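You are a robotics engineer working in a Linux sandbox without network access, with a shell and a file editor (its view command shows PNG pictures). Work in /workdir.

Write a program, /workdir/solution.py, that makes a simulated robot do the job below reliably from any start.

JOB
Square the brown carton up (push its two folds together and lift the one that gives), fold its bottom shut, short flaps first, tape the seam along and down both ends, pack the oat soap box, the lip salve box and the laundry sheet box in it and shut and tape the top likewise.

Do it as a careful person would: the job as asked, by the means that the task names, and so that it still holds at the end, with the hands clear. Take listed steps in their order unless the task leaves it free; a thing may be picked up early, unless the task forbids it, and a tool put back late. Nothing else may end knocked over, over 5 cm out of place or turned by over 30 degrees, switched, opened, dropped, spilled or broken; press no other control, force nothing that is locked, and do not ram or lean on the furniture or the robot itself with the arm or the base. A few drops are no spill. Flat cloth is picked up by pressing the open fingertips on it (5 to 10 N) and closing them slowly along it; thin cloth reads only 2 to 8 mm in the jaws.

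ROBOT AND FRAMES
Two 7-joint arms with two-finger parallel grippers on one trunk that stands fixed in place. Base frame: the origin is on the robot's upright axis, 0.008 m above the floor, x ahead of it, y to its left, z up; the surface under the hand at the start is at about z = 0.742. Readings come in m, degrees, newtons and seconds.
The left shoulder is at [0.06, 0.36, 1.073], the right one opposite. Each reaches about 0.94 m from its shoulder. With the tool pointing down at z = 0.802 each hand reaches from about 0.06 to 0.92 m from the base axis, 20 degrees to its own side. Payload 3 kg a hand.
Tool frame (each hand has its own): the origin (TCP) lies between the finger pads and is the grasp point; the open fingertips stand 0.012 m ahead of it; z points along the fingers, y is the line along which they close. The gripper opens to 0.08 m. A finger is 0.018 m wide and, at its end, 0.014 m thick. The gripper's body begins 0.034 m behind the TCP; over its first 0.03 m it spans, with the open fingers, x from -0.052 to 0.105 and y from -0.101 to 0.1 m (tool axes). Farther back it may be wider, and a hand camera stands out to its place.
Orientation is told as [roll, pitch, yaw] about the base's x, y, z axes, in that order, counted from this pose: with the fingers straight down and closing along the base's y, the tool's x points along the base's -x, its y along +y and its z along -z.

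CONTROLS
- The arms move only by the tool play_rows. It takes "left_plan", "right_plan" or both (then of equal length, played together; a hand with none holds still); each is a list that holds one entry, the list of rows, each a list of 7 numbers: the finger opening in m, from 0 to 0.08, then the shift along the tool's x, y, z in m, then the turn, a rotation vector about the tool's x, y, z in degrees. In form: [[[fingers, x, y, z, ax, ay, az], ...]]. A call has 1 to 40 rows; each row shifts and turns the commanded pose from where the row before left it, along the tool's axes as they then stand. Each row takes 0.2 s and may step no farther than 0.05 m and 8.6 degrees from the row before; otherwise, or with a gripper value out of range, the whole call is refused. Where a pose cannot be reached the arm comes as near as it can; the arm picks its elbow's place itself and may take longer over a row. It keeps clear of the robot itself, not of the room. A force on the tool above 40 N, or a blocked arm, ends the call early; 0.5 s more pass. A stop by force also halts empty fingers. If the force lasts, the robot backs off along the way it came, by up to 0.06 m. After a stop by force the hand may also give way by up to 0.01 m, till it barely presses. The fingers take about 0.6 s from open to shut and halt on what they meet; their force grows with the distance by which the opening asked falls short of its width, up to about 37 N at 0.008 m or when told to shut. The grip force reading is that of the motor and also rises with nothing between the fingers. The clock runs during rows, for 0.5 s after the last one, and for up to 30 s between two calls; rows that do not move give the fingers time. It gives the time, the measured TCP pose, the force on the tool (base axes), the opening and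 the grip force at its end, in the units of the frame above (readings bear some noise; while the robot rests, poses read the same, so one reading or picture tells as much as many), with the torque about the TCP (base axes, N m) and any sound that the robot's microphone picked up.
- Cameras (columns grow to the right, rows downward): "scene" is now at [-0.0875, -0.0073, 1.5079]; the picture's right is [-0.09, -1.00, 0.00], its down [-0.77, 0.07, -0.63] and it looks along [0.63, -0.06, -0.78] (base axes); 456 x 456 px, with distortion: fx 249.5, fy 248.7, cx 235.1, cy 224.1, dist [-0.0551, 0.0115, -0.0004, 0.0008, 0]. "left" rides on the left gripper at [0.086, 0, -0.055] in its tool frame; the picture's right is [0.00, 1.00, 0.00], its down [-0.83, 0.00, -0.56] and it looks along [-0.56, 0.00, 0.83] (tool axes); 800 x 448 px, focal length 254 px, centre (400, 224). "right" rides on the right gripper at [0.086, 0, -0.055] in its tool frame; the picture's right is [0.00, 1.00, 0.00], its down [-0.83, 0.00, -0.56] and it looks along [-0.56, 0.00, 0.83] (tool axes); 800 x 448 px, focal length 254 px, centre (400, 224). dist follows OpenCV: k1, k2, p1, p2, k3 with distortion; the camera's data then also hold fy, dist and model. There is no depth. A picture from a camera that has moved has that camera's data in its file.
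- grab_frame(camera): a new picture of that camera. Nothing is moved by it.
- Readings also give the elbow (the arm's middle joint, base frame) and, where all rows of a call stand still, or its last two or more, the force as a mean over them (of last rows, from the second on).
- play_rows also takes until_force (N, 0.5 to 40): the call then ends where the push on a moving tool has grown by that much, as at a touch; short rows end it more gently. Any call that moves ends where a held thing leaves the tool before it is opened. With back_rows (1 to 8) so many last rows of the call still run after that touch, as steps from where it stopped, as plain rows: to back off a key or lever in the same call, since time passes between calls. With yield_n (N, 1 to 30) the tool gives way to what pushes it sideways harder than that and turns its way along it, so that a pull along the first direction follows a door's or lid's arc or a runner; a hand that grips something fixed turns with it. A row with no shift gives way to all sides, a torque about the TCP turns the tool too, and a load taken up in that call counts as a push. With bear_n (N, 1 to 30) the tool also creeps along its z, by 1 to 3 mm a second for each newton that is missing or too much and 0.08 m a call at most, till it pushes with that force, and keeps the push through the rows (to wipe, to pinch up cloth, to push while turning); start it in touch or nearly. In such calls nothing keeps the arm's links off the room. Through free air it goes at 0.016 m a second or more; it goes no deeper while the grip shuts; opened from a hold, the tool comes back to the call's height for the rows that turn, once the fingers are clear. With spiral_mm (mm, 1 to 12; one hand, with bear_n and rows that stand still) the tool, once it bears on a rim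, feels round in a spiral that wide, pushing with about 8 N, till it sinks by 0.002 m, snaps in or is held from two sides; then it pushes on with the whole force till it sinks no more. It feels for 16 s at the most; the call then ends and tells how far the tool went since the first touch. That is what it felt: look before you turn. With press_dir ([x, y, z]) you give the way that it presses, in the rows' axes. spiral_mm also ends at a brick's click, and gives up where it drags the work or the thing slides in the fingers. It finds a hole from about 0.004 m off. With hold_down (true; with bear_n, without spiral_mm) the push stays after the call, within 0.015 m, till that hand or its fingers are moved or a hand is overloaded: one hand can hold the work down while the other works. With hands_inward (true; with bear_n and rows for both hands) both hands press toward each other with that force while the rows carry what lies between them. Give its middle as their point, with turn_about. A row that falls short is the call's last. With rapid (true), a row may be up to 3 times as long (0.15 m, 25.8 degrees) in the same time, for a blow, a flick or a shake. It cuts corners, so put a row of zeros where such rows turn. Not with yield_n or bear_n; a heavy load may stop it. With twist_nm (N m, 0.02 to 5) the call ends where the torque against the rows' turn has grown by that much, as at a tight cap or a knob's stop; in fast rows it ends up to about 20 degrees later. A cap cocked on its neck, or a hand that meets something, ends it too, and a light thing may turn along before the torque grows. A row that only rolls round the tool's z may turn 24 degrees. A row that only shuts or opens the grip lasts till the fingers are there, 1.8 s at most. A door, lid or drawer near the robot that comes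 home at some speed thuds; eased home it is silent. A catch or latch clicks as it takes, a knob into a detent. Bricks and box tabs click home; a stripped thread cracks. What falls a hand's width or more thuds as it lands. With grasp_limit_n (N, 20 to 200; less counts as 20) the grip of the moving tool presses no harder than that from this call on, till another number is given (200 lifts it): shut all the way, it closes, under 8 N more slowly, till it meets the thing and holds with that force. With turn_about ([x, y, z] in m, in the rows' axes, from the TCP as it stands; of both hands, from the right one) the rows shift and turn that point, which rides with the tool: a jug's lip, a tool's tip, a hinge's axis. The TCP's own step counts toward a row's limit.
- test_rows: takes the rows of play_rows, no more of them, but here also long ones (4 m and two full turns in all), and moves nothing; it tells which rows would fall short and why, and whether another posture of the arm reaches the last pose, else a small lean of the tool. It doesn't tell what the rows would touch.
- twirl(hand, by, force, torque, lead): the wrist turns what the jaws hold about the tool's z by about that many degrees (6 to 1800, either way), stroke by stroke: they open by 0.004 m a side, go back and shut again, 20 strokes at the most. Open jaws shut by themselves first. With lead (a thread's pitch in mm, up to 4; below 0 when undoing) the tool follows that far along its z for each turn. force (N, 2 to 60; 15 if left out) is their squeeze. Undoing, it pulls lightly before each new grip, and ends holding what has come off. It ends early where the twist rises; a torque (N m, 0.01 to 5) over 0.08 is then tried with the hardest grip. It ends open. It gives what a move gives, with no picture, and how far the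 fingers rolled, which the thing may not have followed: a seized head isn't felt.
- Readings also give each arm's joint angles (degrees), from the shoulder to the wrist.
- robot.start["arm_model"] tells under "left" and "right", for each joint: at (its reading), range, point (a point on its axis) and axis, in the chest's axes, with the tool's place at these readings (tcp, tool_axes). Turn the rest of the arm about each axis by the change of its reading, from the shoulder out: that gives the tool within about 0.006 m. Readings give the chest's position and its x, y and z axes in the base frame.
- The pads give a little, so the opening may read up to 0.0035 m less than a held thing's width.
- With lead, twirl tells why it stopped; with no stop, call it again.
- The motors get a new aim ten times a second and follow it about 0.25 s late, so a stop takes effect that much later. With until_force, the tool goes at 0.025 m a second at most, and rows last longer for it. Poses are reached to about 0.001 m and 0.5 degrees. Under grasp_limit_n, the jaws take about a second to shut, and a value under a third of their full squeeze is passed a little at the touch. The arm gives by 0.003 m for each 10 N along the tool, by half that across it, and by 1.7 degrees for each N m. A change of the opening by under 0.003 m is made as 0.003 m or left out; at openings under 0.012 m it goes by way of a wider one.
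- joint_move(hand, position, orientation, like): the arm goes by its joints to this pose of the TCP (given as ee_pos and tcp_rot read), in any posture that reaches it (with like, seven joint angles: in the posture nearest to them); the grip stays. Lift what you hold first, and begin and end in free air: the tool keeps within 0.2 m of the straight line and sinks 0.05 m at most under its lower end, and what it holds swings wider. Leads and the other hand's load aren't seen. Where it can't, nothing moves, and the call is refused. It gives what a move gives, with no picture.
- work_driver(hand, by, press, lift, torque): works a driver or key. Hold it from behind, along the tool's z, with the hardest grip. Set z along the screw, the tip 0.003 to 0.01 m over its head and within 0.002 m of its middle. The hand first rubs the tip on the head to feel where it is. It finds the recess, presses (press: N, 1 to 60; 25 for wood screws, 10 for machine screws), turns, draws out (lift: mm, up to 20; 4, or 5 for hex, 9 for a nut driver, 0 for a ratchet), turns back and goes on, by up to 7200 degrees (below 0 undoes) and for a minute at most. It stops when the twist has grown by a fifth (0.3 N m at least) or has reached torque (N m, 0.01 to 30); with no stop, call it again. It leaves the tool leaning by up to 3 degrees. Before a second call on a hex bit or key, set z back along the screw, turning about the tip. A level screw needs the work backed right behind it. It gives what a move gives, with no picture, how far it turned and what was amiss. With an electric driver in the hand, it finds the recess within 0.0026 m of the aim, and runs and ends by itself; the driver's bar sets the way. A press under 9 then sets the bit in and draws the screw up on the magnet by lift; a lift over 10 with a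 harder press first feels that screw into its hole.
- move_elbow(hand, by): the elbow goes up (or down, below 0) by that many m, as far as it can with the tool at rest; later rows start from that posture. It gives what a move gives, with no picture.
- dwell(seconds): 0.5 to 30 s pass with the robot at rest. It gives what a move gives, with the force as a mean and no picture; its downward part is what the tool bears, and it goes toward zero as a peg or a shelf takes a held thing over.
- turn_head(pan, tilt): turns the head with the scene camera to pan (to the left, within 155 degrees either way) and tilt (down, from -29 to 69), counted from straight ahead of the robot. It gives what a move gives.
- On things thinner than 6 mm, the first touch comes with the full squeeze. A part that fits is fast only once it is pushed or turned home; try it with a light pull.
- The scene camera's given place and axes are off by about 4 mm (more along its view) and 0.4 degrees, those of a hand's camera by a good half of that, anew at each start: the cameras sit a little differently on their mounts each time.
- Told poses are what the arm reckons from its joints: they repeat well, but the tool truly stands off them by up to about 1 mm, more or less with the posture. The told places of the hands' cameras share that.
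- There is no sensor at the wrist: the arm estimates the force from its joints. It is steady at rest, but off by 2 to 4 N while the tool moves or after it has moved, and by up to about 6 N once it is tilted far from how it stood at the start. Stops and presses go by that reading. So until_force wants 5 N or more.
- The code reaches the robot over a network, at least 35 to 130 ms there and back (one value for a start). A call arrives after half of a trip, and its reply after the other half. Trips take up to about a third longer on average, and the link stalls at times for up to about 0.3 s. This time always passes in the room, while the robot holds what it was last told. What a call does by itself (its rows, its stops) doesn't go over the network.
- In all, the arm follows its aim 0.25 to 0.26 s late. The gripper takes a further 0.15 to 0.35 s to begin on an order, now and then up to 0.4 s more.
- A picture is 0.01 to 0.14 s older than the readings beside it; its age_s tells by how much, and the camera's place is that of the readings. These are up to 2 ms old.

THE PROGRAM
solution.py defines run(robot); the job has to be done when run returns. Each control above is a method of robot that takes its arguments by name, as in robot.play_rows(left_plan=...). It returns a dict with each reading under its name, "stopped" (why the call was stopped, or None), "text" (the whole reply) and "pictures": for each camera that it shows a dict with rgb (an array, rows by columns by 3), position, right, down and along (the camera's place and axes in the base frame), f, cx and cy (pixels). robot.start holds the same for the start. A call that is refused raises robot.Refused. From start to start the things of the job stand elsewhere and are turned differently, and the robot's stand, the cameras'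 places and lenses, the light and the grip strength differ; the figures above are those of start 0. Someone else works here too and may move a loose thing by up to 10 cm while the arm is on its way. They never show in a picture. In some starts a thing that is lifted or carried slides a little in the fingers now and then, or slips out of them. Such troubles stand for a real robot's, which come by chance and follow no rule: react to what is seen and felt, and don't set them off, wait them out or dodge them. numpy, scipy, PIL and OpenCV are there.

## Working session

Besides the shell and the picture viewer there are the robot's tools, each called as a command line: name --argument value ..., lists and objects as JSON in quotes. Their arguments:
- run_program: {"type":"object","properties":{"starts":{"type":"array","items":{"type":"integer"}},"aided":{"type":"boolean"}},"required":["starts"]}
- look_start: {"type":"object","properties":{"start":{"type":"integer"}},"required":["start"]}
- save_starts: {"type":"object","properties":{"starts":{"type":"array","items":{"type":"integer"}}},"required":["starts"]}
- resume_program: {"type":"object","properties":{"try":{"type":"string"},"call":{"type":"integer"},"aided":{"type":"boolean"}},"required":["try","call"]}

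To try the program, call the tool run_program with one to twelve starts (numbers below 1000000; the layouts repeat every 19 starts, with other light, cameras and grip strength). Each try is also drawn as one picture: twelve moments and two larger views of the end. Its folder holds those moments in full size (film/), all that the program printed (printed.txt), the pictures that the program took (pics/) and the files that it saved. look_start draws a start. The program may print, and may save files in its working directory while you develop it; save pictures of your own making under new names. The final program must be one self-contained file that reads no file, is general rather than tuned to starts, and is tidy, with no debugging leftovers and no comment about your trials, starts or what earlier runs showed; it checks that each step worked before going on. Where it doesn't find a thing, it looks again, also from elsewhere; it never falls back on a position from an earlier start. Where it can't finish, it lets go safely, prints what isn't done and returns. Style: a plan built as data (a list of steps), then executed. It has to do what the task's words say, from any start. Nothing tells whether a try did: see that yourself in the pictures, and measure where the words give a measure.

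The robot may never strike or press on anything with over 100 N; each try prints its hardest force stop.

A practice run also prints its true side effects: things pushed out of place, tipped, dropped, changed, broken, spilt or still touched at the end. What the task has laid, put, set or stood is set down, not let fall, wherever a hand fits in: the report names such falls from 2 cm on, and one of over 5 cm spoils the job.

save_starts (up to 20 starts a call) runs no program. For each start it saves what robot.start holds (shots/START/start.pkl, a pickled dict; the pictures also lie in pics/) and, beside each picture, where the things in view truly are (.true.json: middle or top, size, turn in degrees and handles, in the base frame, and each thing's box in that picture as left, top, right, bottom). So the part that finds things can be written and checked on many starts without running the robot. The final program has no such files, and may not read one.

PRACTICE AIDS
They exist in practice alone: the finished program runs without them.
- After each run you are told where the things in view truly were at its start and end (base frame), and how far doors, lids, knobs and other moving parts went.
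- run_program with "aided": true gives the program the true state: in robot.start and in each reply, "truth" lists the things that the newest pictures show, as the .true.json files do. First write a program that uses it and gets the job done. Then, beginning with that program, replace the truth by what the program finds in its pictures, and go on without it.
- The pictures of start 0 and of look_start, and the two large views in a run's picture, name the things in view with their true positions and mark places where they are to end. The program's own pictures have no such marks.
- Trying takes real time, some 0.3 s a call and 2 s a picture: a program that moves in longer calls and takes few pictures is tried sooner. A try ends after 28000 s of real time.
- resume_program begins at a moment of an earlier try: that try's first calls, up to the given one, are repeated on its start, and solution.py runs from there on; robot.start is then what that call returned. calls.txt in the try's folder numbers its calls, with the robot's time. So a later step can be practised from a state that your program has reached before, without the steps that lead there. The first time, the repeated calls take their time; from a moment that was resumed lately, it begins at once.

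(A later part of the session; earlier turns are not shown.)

View /workdir/m.png

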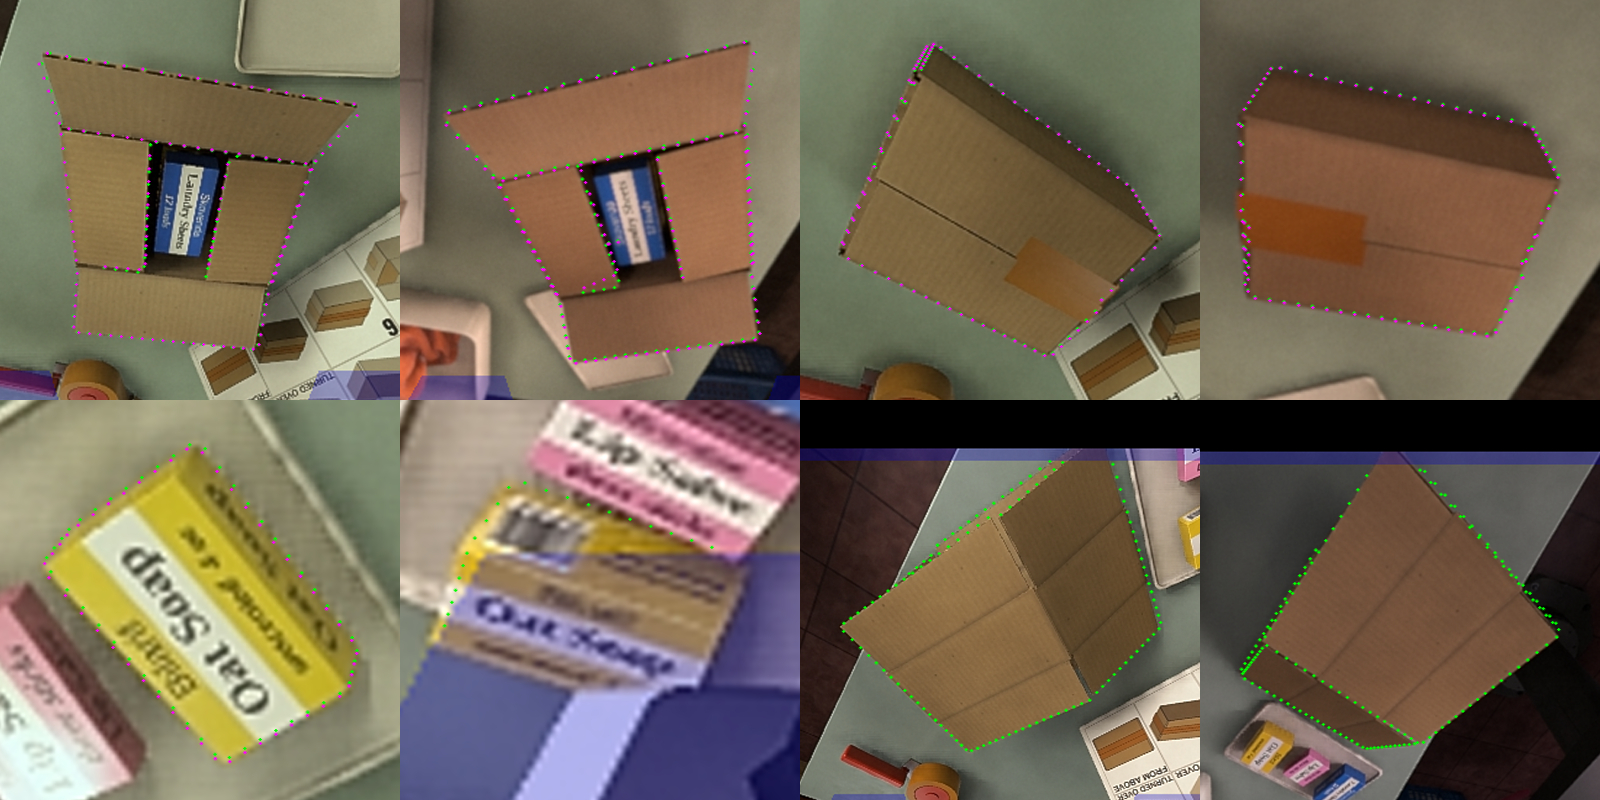

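```bash
cd /workdir && wc -l src/*.py && cat src/a_base.py src/b_arms.py
```

```text
  150 src/a_base.py
  193 src/b_arms.py
  265 src/c_things.py
  304 src/d_eyes.py
  136 src/e_plan.py
  408 src/f_steps.py
 1456 total
"""Squares up a flat carton, shuts and tapes its bottom, packs three boxes, shuts and tapes its top.

Lengths are in metres, angles in degrees, places in the base frame. PLAN, at the end, lists the steps.
"""
import re
from contextlib import suppress
from dataclasses import dataclass, field, replace
from heapq import heappop, heappush
from itertools import product
from typing import NamedTuple

import cv2
import numpy as np
from scipy import ndimage
from scipy.spatial.transform import Rotation

# ---------------------------------------------------------------- geometry

UP = np.array([0.0, 0.0, 1.0])
FINGERS_DOWN = np.diag([-1.0, 1.0, -1.0])


def sin(angle):
    return np.sin(np.radians(angle))


def cos(angle):
    return np.cos(np.radians(angle))


def norm(vector):
    return np.linalg.norm(vector, axis=-1)


def unit(vector):
    return vector / np.maximum(norm(vector), 1e-12)[..., None]


def level(angle):
    """The level unit vector of this azimuth."""
    return np.array([cos(angle), sin(angle), 0.0])


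def azimuth(vector):
    return np.degrees(np.arctan2(vector[1], vector[0]))


def wrap(angle, around=0.0, period=360.0):
    return (angle - around + period / 2) % period - period / 2 + around


def turn(axis, angle):
    return Rotation.from_rotvec(np.asarray(axis) * angle, degrees=True).as_matrix()


def turn_between(axes, other):
    """Rotation vector from one orientation to another, in the first one's axes."""
    return Rotation.from_matrix(axes.T @ other).as_rotvec(degrees=True)


def tool_axes(pointing, camera_side):
    z = unit(pointing)
    x = unit(camera_side - z * (camera_side @ z))
    return np.column_stack([x, np.cross(z, x), z])


def leaning(back, side, angle):
    """Tool axes of a hand that points against `back` and leans to `side`, its camera's side."""
    return tool_axes(-back * cos(angle) - side * sin(angle), side * cos(angle) - back * sin(angle))


def sweep(first, last, step):
    return np.linspace(first, last, int(np.ceil(abs(last - first) / step)) + 1)


class Pose(NamedTuple):
    """Place, orientation and finger opening of a hand."""
    place: np.ndarray
    axes: np.ndarray
    opening: float

    def moved(self, shift):
        return self._replace(place=self.place + shift)

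    def backed(self, distance):
        return self.moved(-distance * self.axes[:, 2])

    def opened(self, opening):
        return self._replace(opening=opening)


def tip_pose(point, axes, opening, normal):
    """The pose whose fingertips touch, at `point`, a surface with this normal."""
    return Pose(point + 0.009 * abs(axes[:, 0] @ normal) * normal - 0.012 * axes[:, 2], axes, opening)


def subdivide(start, goal, count):
    """Poses in even steps from `start` (left out) to `goal`."""
    spin = turn_between(start.axes, goal.axes)
    return [Pose(start.place + (goal.place - start.place) * share, start.axes @ turn(spin, share), goal.opening)
            for share in np.arange(1, count + 1) / count]


def steps_between(start, goal, shift, angle):
    needed = max(norm(goal.place - start.place) / shift, norm(turn_between(start.axes, goal.axes)) / angle)
    return max(1, int(np.ceil(needed - 1e-6)))


def tilt_and_yaw(axes):
    """Splits an orientation into a yaw with the fingers down and a tilt (rotation vector) after it."""
    tilt = unit(np.cross(-UP, axes[:, 2])) * np.degrees(np.arccos(np.clip(-axes[2, 2], -1, 1)))
    return tilt, azimuth(-(turn(tilt, -1) @ axes)[:, 0])


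# A shape is an array of blocks; a block is its middle and the three vectors from there to its faces.
CORNERS = np.array([(1, *signs) for signs in product((-1, 1), repeat=3)], float)


def within(shape, points):
    """Each point in the axes of each block, and the blocks' half sizes."""
    return (points - shape[:, :1]) @ unit(shape[:, 1:]).transpose(0, 2, 1), norm(shape[:, 1:])[:, None]


def edge_points(shape, spacing):
    """Points along the blocks' edges: the block's index, the weights of its four rows, the edge's axis."""
    index, weights, axis = [], [], []
    for (i, block), k in product(enumerate(shape), (1, 2, 3)):
        count = max(1, round(2 * norm(block[k]) / spacing))
        along = np.repeat(CORNERS[CORNERS[:, k] > 0], count, 0)
        along[:, k] = np.tile((2 * np.arange(count) + 1) / count - 1, 4)
        weights.append(along)
        index += [i] * len(along)
        axis += [k] * len(along)
    return np.array(index), np.vstack(weights), np.array(axis)


def points_of(shape, index, weights):
    return np.einsum("nk,nkd->nd", weights, shape[index])


def gap_between(shape, other):
    """About how far two shapes are apart; below 0 where they overlap."""
    ways = [within(one, points_of(two, *edge_points(two, 0.03)[:2])) for one, two in ((shape, other), (other, shape))]
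    return min((np.abs(local) - half).max(-1).min() for local, half in ways)


class Trouble(Exception):
    """A step did not go as it should."""


# ---------------------------------------------------------------- arms

HANDS = ("left", "right")
SHOULDER = {"left": np.array([0.06, 0.36, 1.073]), "right": np.array([0.06, -0.36, 1.073])}


def from_shoulder(hand, place):
    """The level vector from a shoulder to a place."""
    return (place - SHOULDER[hand]) * [1, 1, 0]


def hand_shape(pose):
    """Fingertips, finger links, palm, motor, the wrist's grip, wrist and, last, the camera."""
    side = pose.opening / 2
    parts = [((0, sign * (side + 0.007), -0.002), (0.009, 0.007, 0.014)) for sign in (-1, 1)]
    parts += [((0, sign * (side + 0.017), -0.026), (0.011, 0.015, 0.012)) for sign in (-1, 1)]
    parts += [((0, 0, -0.07), (0.028, 0.102, 0.036)), ((-0.04, 0, -0.065), (0.012, 0.03, 0.018)),
              ((-0.055, 0, -0.13), (0.033, 0.03, 0.02)), ((0, 0, -0.2), (0.046, 0.046, 0.094)),
              ((0.087, 0, -0.075), (0.018, 0.024, 0.025))]
    return np.array([[pose.place + pose.axes @ middle, *(pose.axes * half).T] for middle, half in parts])


class Kinematics:
    """Model of one arm, to tell beforehand how far a path stays from the joints' ends."""

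    def __init__(self, model, chest):
        self.zero = np.radians(model["at"])
        self.low, self.high = np.radians(model["range"]).T
        self.points = np.array(model["point"]) + chest
        self.axes = unit(np.array(model["axis"], float))
        self.tcp = np.array(model["tcp"]) + chest
        self.tool = Rotation.from_matrix(np.array(model["tool_axes"]).T).as_matrix()
        self.cross = np.array([np.cross(np.eye(3), axis) for axis in self.axes])

    def forward(self, joints):
        """Tool place and axes, joint points and joint axes for a batch of postures."""
        spin, shift = np.tile(np.eye(3), (len(joints), 1, 1)), np.zeros((len(joints), 3))
        points, axes = [], []
        for i, cross in enumerate(self.cross):
            points.append(spin @ self.points[i] + shift)
            axes.append(spin @ self.axes[i])
            angle = (joints[:, i] - self.zero[i])[:, None, None]
            spin = spin @ (np.eye(3) + np.sin(angle) * cross + (1 - np.cos(angle)) * (cross @ cross))
            shift = points[-1] - spin @ self.points[i]
        return spin @ self.tcp + shift, spin @ self.tool, np.stack(points, 1), np.stack(axes, 1)

    def solve(self, pose, joints, rounds):
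        """Brings a batch of postures to the pose; gives them and their margins (below 0: falls short)."""
        middle, half = (self.low + self.high) / 2, (self.high - self.low) / 2
        for remaining in range(rounds, -1, -1):
            place, tool, points, axes = self.forward(joints)
            twist = Rotation.from_matrix(pose.axes @ tool.transpose(0, 2, 1)).as_rotvec()
            error = np.hstack([pose.place - place, 0.3 * twist])[..., None]
            if not remaining:
                break
            transposed = np.concatenate([np.cross(axes, place[:, None] - points), 0.3 * axes], 2)
            jacobian = transposed.transpose(0, 2, 1)
            ease = (-0.1 * ((joints - middle) / half) ** 5 * (remaining > 4))[..., None]
            damped = jacobian @ transposed + 2e-4 * np.eye(6)
            step = (ease + transposed @ np.linalg.solve(damped, error - jacobian @ ease))[..., 0]
            step /= np.maximum(1, np.abs(step).max(1, keepdims=True) / 0.4)
            joints = np.clip(joints + step, self.low, self.high)
        miss = norm(error[..., 0])
        margin = np.degrees(np.minimum(joints - self.low, self.high - joints).min(1))
        margin = np.minimum(margin, (np.degrees(joints[:, 3]) - 30) * 0.6)  # the elbow is straight near 30
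        margin = np.minimum(margin, (points[:, 3, 2] - 1.0) * 300)  # and has to stay above the work
        return joints, np.where(miss < 0.002, margin, -1000 * miss)

    def margin(self, path, joints=None):
        """Least margin along a path, from the given posture or else from the best one."""
        if joints is None:
            seeds = np.random.default_rng(0).uniform(self.low, self.high, (24, 7)) * [0.35, 0.6, 0.35, 1, 1, 1, 1]
            seeds[:, 1] = np.abs(seeds[:, 1])
            joints, least = self.solve(path[0], seeds, 45)
        else:
            joints, least = np.radians([joints]), np.inf
        for start, goal in zip(path, path[1:]):
            for pose in subdivide(start, goal, steps_between(start, goal, 0.05, 12)):
                joints, margin = self.solve(pose, joints, 8)
                least = np.minimum(least, margin)
        return float(np.max(least))


class Arms:
    """Moves the hands through poses given in the base frame."""

    def __init__(self, robot):
        self.robot = robot
        self.reading = robot.start
        chest = np.array(robot.start["chest position"])
        self.model = {hand: Kinematics(robot.start["arm_model"][hand], chest) for hand in HANDS}
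        self.aim = {hand: self.pose(hand) for hand in HANDS}
        self.heard = []

    def pose(self, hand):
        axes = Rotation.from_euler("xyz", self.reading[hand + "_tcp_rot"], degrees=True).as_matrix()
        return Pose(np.array(self.reading[hand + "_ee_pos"]), axes @ FINGERS_DOWN, self.opening(hand))

    def opening(self, hand):
        return float(np.clip(self.reading[hand + "_width"], 0, 0.08))

    def holds(self, hand, width):
        """Whether the shut fingers rest on something of this width."""
        return self.aim[hand].opening == 0 and max(0.0008, width - 0.005) < self.opening(hand) < width + 0.004

    def force(self, hand):
        return np.array(self.reading[hand + "_wrist_force"])

    def wait(self, seconds):
        self.reading = self.robot.dwell(seconds=seconds)

    def straighten(self, hand):
        """Undoes the sideways drift of an elbow, which would bring it into the other arm's way."""
        joints, pose = self.reading[hand + "_joint angles"], self.aim[hand]
        if abs(joints[2]) > 25:
            swing = azimuth(from_shoulder(hand, pose.place)) * (1 if hand == "right" else -1)
            angles = Rotation.from_matrix(pose.axes @ FINGERS_DOWN).as_euler("xyz", degrees=True)
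            with suppress(self.robot.Refused):
                self.reading = self.robot.joint_move(hand=hand, position=pose.place.tolist(), orientation=angles.tolist(),
                                                     like=[float(swing), 0, 0, joints[3], 0, 75, joints[6]])

    def rows(self, hand, poses):
        rows = []
        for pose in poses:
            last, self.aim[hand] = self.aim[hand], pose
            shift = last.axes.T @ (pose.place - last.place)
            rows.append([float(pose.opening), *shift.tolist(), *turn_between(last.axes, pose.axes).tolist()])
        return rows

    def move(self, paths, step=0.04, angle=8.0, jolts=0, **options):
        """Moves hands in step through their poses; tells whether a touch that was asked for ended it.

        It takes the way up again after so many `jolts`: brief stops by force, as on a card's edge.
        """
        paths = {hand: path if isinstance(path, list) else [path] for hand, path in paths.items()}
        tracks = {hand: [self.aim[hand]] for hand in paths}
        for i in range(max(map(len, paths.values()))):
            goals = {hand: path[min(i, len(path) - 1)] for hand, path in paths.items()}
            count = max(steps_between(tracks[hand][-1], goals[hand], step, angle) for hand in paths)
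            for hand in paths:
                tracks[hand] += subdivide(tracks[hand][-1], goals[hand], count)
        for first in range(1, max(map(len, tracks.values())), 40):
            plans = {hand + "_plan": [self.rows(hand, tracks[hand][first:first + 40])] for hand in paths}
            self.reading = self.robot.play_rows(**plans, **options)
            text, stopped = self.reading["text"], self.reading["stopped"]
            self.heard += re.findall(r"\w+", " ".join(re.findall(r"^heard:(.*)", text, re.MULTILINE)))
            short = [hand for hand in paths if hand + " hand out of reach" in text]
            for hand in paths if stopped else short:
                self.aim[hand] = self.pose(hand).opened(self.aim[hand].opening)
            if stopped and "as was asked" in stopped:
                return True
            row = re.search(r"row (\d+)", stopped or "")
            if row and jolts:
                again = max(1, first + int(row.group(1)) - 4)
                return self.move({hand: tracks[hand][again:] for hand in paths}, step, angle, jolts - 1, **options)
            if stopped or short:
                raise Trouble(stopped or f"the {short[0]} hand could not reach its pose")
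        return False

    def shift(self, shifts, **options):
        return self.move({hand: self.aim[hand].moved(shift) for hand, shift in shifts.items()}, **options)

    def grip(self, hand, opening, **options):
        self.move({hand: self.aim[hand].opened(opening)}, **options)
        return self.opening(hand)

    def route(self, hand, goal, height):
        """Way to a pose: up to `height`, across with the wrist turned the way that it can go, and down."""
        def above(pose):
            out = from_shoulder(hand, pose.place)
            wrist = norm(from_shoulder(hand, pose.place - 0.21 * pose.axes[:, 2]))
            rise = max(0.0, height - pose.place[2])
            return pose.moved(rise * UP - unit(out) * np.clip(wrist - 0.72, 0, rise / 3))

        start = self.aim[hand]
        first, last = above(start), above(goal)
        (tilt, yaw), (end_tilt, end_yaw) = tilt_and_yaw(start.axes), tilt_and_yaw(goal.axes)
        short_way = wrap(end_yaw - yaw)
        routes = []
        for spin in (short_way, short_way - np.copysign(360, short_way)):
            across = [Pose(first.place + (last.place - first.place) * share,
                           turn(tilt + (end_tilt - tilt) * share, 1) @ turn(UP, yaw + spin * share) @ FINGERS_DOWN,
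                           goal.opening) for share in np.linspace(0, 1, 7)[1:]]
            path = [first, *across, goal]
            routes.append((self.model[hand].margin([start, *path], self.reading[hand + "_joint angles"]), path))
            if routes[-1][0] > 15:
                break
        return max(routes, key=lambda route: route[0])[1]

    def travel(self, goals, height, **options):
        self.move({hand: self.route(hand, goal, height) for hand, goal in goals.items()}, **options)
```

```bash
cd /workdir && cat src/c_things.py
```

```text
# ---------------------------------------------------------------- the things of the job

CARD = 0.0036
HALF_LENGTH, HALF_WIDTH = 0.11, 0.0747  # the carton's inside
END = HALF_LENGTH + CARD
FLAP = 0.076
FLAT = 2.0  # the angle between the walls of the flat carton
FLAT_TOP = 2 * CARD + 2 * HALF_WIDTH * sin(FLAT)
LONG_HINGE, SHORT_HINGE = 0.051, 0.0465  # from the walls' middle
TRAY_SIZE, TRAY_FLOOR = (0.26, 0.17, 0.01), 0.004
HANDLE_WIDTH, HANDLE_HEIGHT = 0.022, 0.029
ROLLER = np.array([-0.179, -0.033, 0.0])  # the tape gun's roller, in the axes of the hand that holds it
ROLLER_RADIUS = 0.012
PAD_LEAN = 14  # fingers that lean more than this meet the card with their slippery shells, not their pads


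class Colour(NamedTuple):
    """Hue, saturation and brightness, each as the four corners of a trapezoid."""
    hue: tuple
    saturation: tuple
    value: tuple = (0.05, 0.25, 1.0, 1.1)


BROWN = Colour((8, 20, 38, 50), (0.2, 0.5, 1.0, 1.1))
RED = Colour((-24, -12, 12, 19), (0.45, 0.62, 1.0, 1.1))
YELLOW = Colour((32, 42, 58, 68), (0.35, 0.7, 1.0, 1.1))
PINK = Colour((-55, -40, 2, 16), (0.15, 0.3, 0.52, 0.66))
BLUE = Colour((190, 205, 238, 255), (0.15, 0.42, 1.0, 1.1))
DARK = Colour((-181, -180, 180, 181), (-0.1, 0.0, 1.0, 1.1), (-0.1, 0.0, 0.12, 0.45))
BOXES = {"oat soap box": ((0.088, 0.055, 0.032), YELLOW),
         "lip salve box": ((0.075, 0.050, 0.022), PINK),
         "laundry sheet box": ((0.105, 0.052, 0.030), BLUE)}


@dataclass(frozen=True)
class Thing:
    """Something on the table: the point under it and the azimuth of its `ahead` axis."""
    foot: np.ndarray
    heading: float

    @property
    def ahead(self):
        return level(self.heading)

    @property
    def right(self):
        return level(self.heading - 90)

    def point(self, right=0.0, ahead=0.0, up=0.0):
        return self.foot + right * self.right + ahead * self.ahead + up * UP

    def block(self, middle, size, twist=0):
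        axes = np.array([level(self.heading + twist - 90), level(self.heading + twist), UP])
        return [self.point(*middle), *(axes * np.array(size)[:, None] / 2)]

    def near(self, other):
        return norm((self.foot - other.foot)[:2]) < 0.006 and abs(wrap(self.heading - other.heading)) < 3

    def varied(self, change):
        """The thing moved by x, y, z and turned."""
        return replace(self, foot=self.foot + change[:3], heading=self.heading + change[3])


@dataclass(frozen=True)
class Box(Thing):
    size: tuple  # along `ahead`, along `right`, upward
    colour: Colour = None

    def shape(self):
        length, width, height = self.size
        return np.array([self.block((0, 0, height / 2), (width, length, height))])

    def paint(self):
        """The parts that have its colour: a stripe on each side of the label."""
        length, width, height = self.size
        return np.array([self.block((side * width, 0, 0.85 * height), (0.3 * width, length, 0.3 * height))
                         for side in (-0.35, 0.35)])


@dataclass(frozen=True)
class Gun(Thing):
    """Lies on its side; `foot` is under the place where it is gripped, `ahead` is toward the roller."""
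    colour = RED

    def shape(self):
        """Its handle and its roll of tape."""
        roll = [self.block((-0.026, 0.075, 0.029), (0.108, 0.029, 0.048), twist) for twist in range(0, 180, 30)]
        return np.array([self.block((0, -0.051, HANDLE_HEIGHT), (0.021, 0.128, 0.026)), *roll])

    def paint(self):
        hub = [self.block((-0.026, 0.075, 0.054), (0.064, 0.027, 0.002), twist) for twist in range(0, 180, 45)]
        return np.array([self.shape()[0], *hub])

    def nose(self):
        return np.array([self.block((0.01, 0.155, 0.029), (0.03, 0.09, 0.058), -45)])


@dataclass(frozen=True)
class Carton(Thing):
    """Its long walls run along `right`. Lying, its bottom flaps point against `ahead`."""
    stance: str  # "lying" on a long wall, "inverted" or "upright"
    corner: float = 90.0  # angle between the walls
    flaps: tuple = (0.0, 0.0, 0.0, 0.0)  # the upper ones, folded inward: left, right, near, far
    colour = BROWN

    @property
    def middle(self):
        """Height of the walls' middle when it stands."""
        return LONG_HINGE + (FLAP if self.stance == "inverted" else CARD / 2)

    @property
    def lid(self):
        """Height of the shut flaps' upper face."""
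        return self.middle + LONG_HINGE + CARD / 2

    def middle_point(self):
        if self.stance == "lying":
            return self.point(HALF_WIDTH * cos(self.corner), 0, CARD + HALF_WIDTH * sin(self.corner))
        return self.point(up=self.middle)

    def shape(self):
        """For each side its wall, its upper and its lower flap."""
        u, centre = self.right, self.middle_point()
        tube, across = (-self.ahead, UP) if self.stance == "lying" else (UP, self.ahead)
        short, end = u * cos(self.corner) + across * sin(self.corner), u * sin(self.corner) - across * cos(self.corner)
        sides = [(sign * HALF_LENGTH * u, sign * end, HALF_WIDTH * short, SHORT_HINGE) for sign in (-1, 1)]
        sides += [(sign * HALF_WIDTH * short, sign * across, HALF_LENGTH * u, LONG_HINGE) for sign in (-1, 1)]
        blocks = []
        for (offset, out, span, hinge), upper in zip(sides, self.flaps):
            wall = centre + offset + CARD / 2 * out
            blocks.append([wall, span, hinge * tube, CARD / 2 * out])
            for way, angle in ((tube, upper), (-tube, 90 if self.stance == "upright" else 0)):
                half = FLAP / 2 * (way * cos(angle) - out * sin(angle))
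                blocks.append([wall + hinge * way + half, span, half, CARD / 2 * (out * cos(angle) + way * sin(angle))])
        return np.array(blocks)

    paint = shape

    def bulk(self):
        """One block round it all."""
        axes = np.array([self.right, self.ahead, UP])
        corners = (CORNERS @ self.shape() - self.foot) @ axes.T
        low, high = corners.min((0, 1)), corners.max((0, 1))
        return np.array([self.block((low + high) / 2, high - low)])

    def varied(self, change):
        """Further entries of `change` are for the corner and the flaps."""
        return replace(super().varied(change), corner=self.corner + change[4], flaps=tuple(self.flaps + change[5:]))


# ---------------------------------------------------------------- poses of the hands at these things

def drag_pose(carton, depth):
    """The right hand's pads on the middle of the flat carton."""
    return tip_pose(carton.point(HALF_WIDTH, up=FLAT_TOP - depth), turn(UP, carton.heading) @ FINGERS_DOWN, 0.08, UP)


def fold_poses(carton, corner, press):
    """Both hands' fingertips at the two folds of the lying carton, each `press` past its fold."""
    u = carton.right
    give_way = max(0.0, 0.036 - 0.068 * cos(corner) / sin(corner))  # the rising wall nears the left palm
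    left = carton.point(-HALF_LENGTH + press - give_way, up=CARD + 0.0008)
    right = carton.point(HALF_LENGTH, up=CARD) + (2 * HALF_WIDTH - press) * (u * cos(corner) + UP * sin(corner))
    left_axes, right_axes = leaning(UP, -u, 8), leaning(UP, -u, -12)
    return {"left": Pose(left - left_axes @ [-0.009, 0, 0.012], left_axes, 0.06),
            "right": Pose(right - right_axes @ [0.009, 0, 0.012], right_axes, 0.05)}


def stand_up_path(carton, spot):
    """Left hand pinching the lying carton's upper bottom flap, then tipping it up onto `spot`."""
    u, v = carton.right, carton.ahead
    half_wall = HALF_WIDTH * (u * cos(carton.corner) + UP * sin(carton.corner))
    middle = carton.point(up=CARD) + half_wall
    grip = half_wall + CARD / 2 * UP - (LONG_HINGE + 0.058) * v - 0.04 * u
    slant = np.interp(carton.heading, [-20, 15], [0, 18])
    axes = tool_axes(v * cos(slant) + u * sin(slant), -u)
    path = [Pose(middle + grip, axes, 0.0)]
    for tip in sweep(0, 90, 10):
        spin = turn(UP, (spot.heading - carton.heading) * (tip / 90) ** 2) @ turn(-u, tip)
        place = middle + (spot.foot - middle) * [1, 1, 0] * sin(tip)
        rise = (middle - carton.foot)[2] * (cos(tip) - 1) + (LONG_HINGE + FLAP) * sin(tip) + 0.045
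        path.append(Pose(place + rise * UP + spin @ grip, spin @ axes, 0.0))
    return path + [path[-1].moved(-0.044 * UP)]


def short_flap_poses(carton, angles, gap=0.0):
    """Each hand's inner finger on the outside of its short flap, the two folded by these angles."""
    leans = np.interp(angles[0], [110, 140], [28, 12]), np.interp(angles[1], [30, 90], [-10, 0])
    poses = {}
    for hand, out, angle, lean in zip(HANDS, (-carton.right, carton.right), angles, leans):
        axes = tool_axes(-UP * cos(lean) - out * sin(lean), -carton.ahead)
        inward = UP * sin(lean) - out * cos(lean)
        along, normal = UP * cos(angle) - out * sin(angle), out * cos(angle) + UP * sin(angle)
        tip = (carton.point(up=carton.middle + SHORT_HINGE) + HALF_LENGTH * out
               + np.interp(angle, [0, 60], [0.062, 0.04]) * along
               + (CARD / 2 + gap + 0.007 * abs(inward @ normal)) * normal)
        poses[hand] = Pose(tip - 0.047 * inward - 0.012 * axes[:, 2], axes, 0.08)
    return poses


def long_flap_poses(carton, angle, radius, face=1):
    """Both hands' fingertips on the outer (face 1) or inner (face -1) side of the long flaps."""
    poses = {}
    lean = np.interp(angle, [-60, 0], [35, 15]) if face > 0 else np.interp(angle, [-60, 0], [15, 8])
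    for hand, out in (("left", carton.ahead), ("right", -carton.ahead)):
        along, normal = UP * cos(angle) - out * sin(angle), face * (out * cos(angle) + UP * sin(angle))
        hinge = carton.point(up=carton.middle + LONG_HINGE) + (HALF_WIDTH + CARD / 2) * out
        poses[hand] = tip_pose(hinge + radius * along + CARD / 2 * normal, leaning(UP, out, lean), 0.07, normal)
    return poses


def slide_poses(carton, press):
    """Fingertips on both long walls, to slide and turn the carton on the table."""
    return {hand: tip_pose(carton.point(up=carton.middle) + (HALF_WIDTH + CARD - press) * out,
                           leaning(UP, out, 38), 0.08, out)
            for hand, out in (("left", carton.ahead), ("right", -carton.ahead))}


def roll_poses(carton, height, press, roll):
    """Pads pressing on the long walls: the right hand rolls the carton, the left one is its pivot."""
    v = carton.ahead
    reach = HALF_WIDTH + CARD - press
    rolled = leaning(-v, turn(v, roll) @ -UP, -PAD_LEAN * cos(roll))
    return {"left": tip_pose(carton.point(0, reach, height - 0.007), leaning(v, UP, PAD_LEAN), 0.0, v),
            "right": tip_pose(carton.point(0, -reach, height), rolled, 0.08, -v)}


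def straddle_pose(carton, depth):
    """Left hand with a finger on each long flap, near the end where the tape comes last."""
    return tip_pose(carton.point(-0.07, up=carton.lid - depth), leaning(UP, carton.right, -25), 0.06, UP)


def steady_pose(carton, depth, lean):
    """Left hand on the far flap's outer part, out of the gun's way."""
    return tip_pose(carton.point(0, 0.058, carton.lid - depth), leaning(UP, carton.ahead, lean), 0.08, UP)


def gun_grip_pose(gun):
    return Pose(gun.point(up=HANDLE_HEIGHT), turn(UP, gun.heading) @ FINGERS_DOWN, 0.0)


def roller_pose(carton, along, height, pitch):
    """Right hand with the gun's roller in the seam's plane, `height` over the lid, the handle raised by `pitch`."""
    axes = tool_axes(carton.ahead, UP * sin(pitch) - carton.right * cos(pitch))
    return Pose(carton.point(along, up=carton.lid + height) - axes @ ROLLER, axes, 0.0)


def box_pose(box, side, opening=0.0):
    """A hand at the box's top, tilted so that its camera, to `side` along the box, clears the carton's rim."""
    return Pose(box.point(0, side * 0.004, box.size[2] - 0.002), leaning(UP, side * box.ahead, -18), opening)


def view_pose(target, side, distance, height):
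    """Puts a hand's camera `distance` to this side of the target, which it then sees clear of its fingers."""
    eye = np.append((target + distance * level(side))[:2], height)
    lean = np.degrees(np.arctan2(distance, height - target[2])) - 20
    axes = leaning(UP, level(side), lean)
    return Pose(eye - axes @ [0.086, 0, -0.055], axes, 0.08)


def together(poses):
    """Turns a list of poses for both hands into a path for each."""
    return {hand: [pair[hand] for pair in poses] for hand in HANDS}
```

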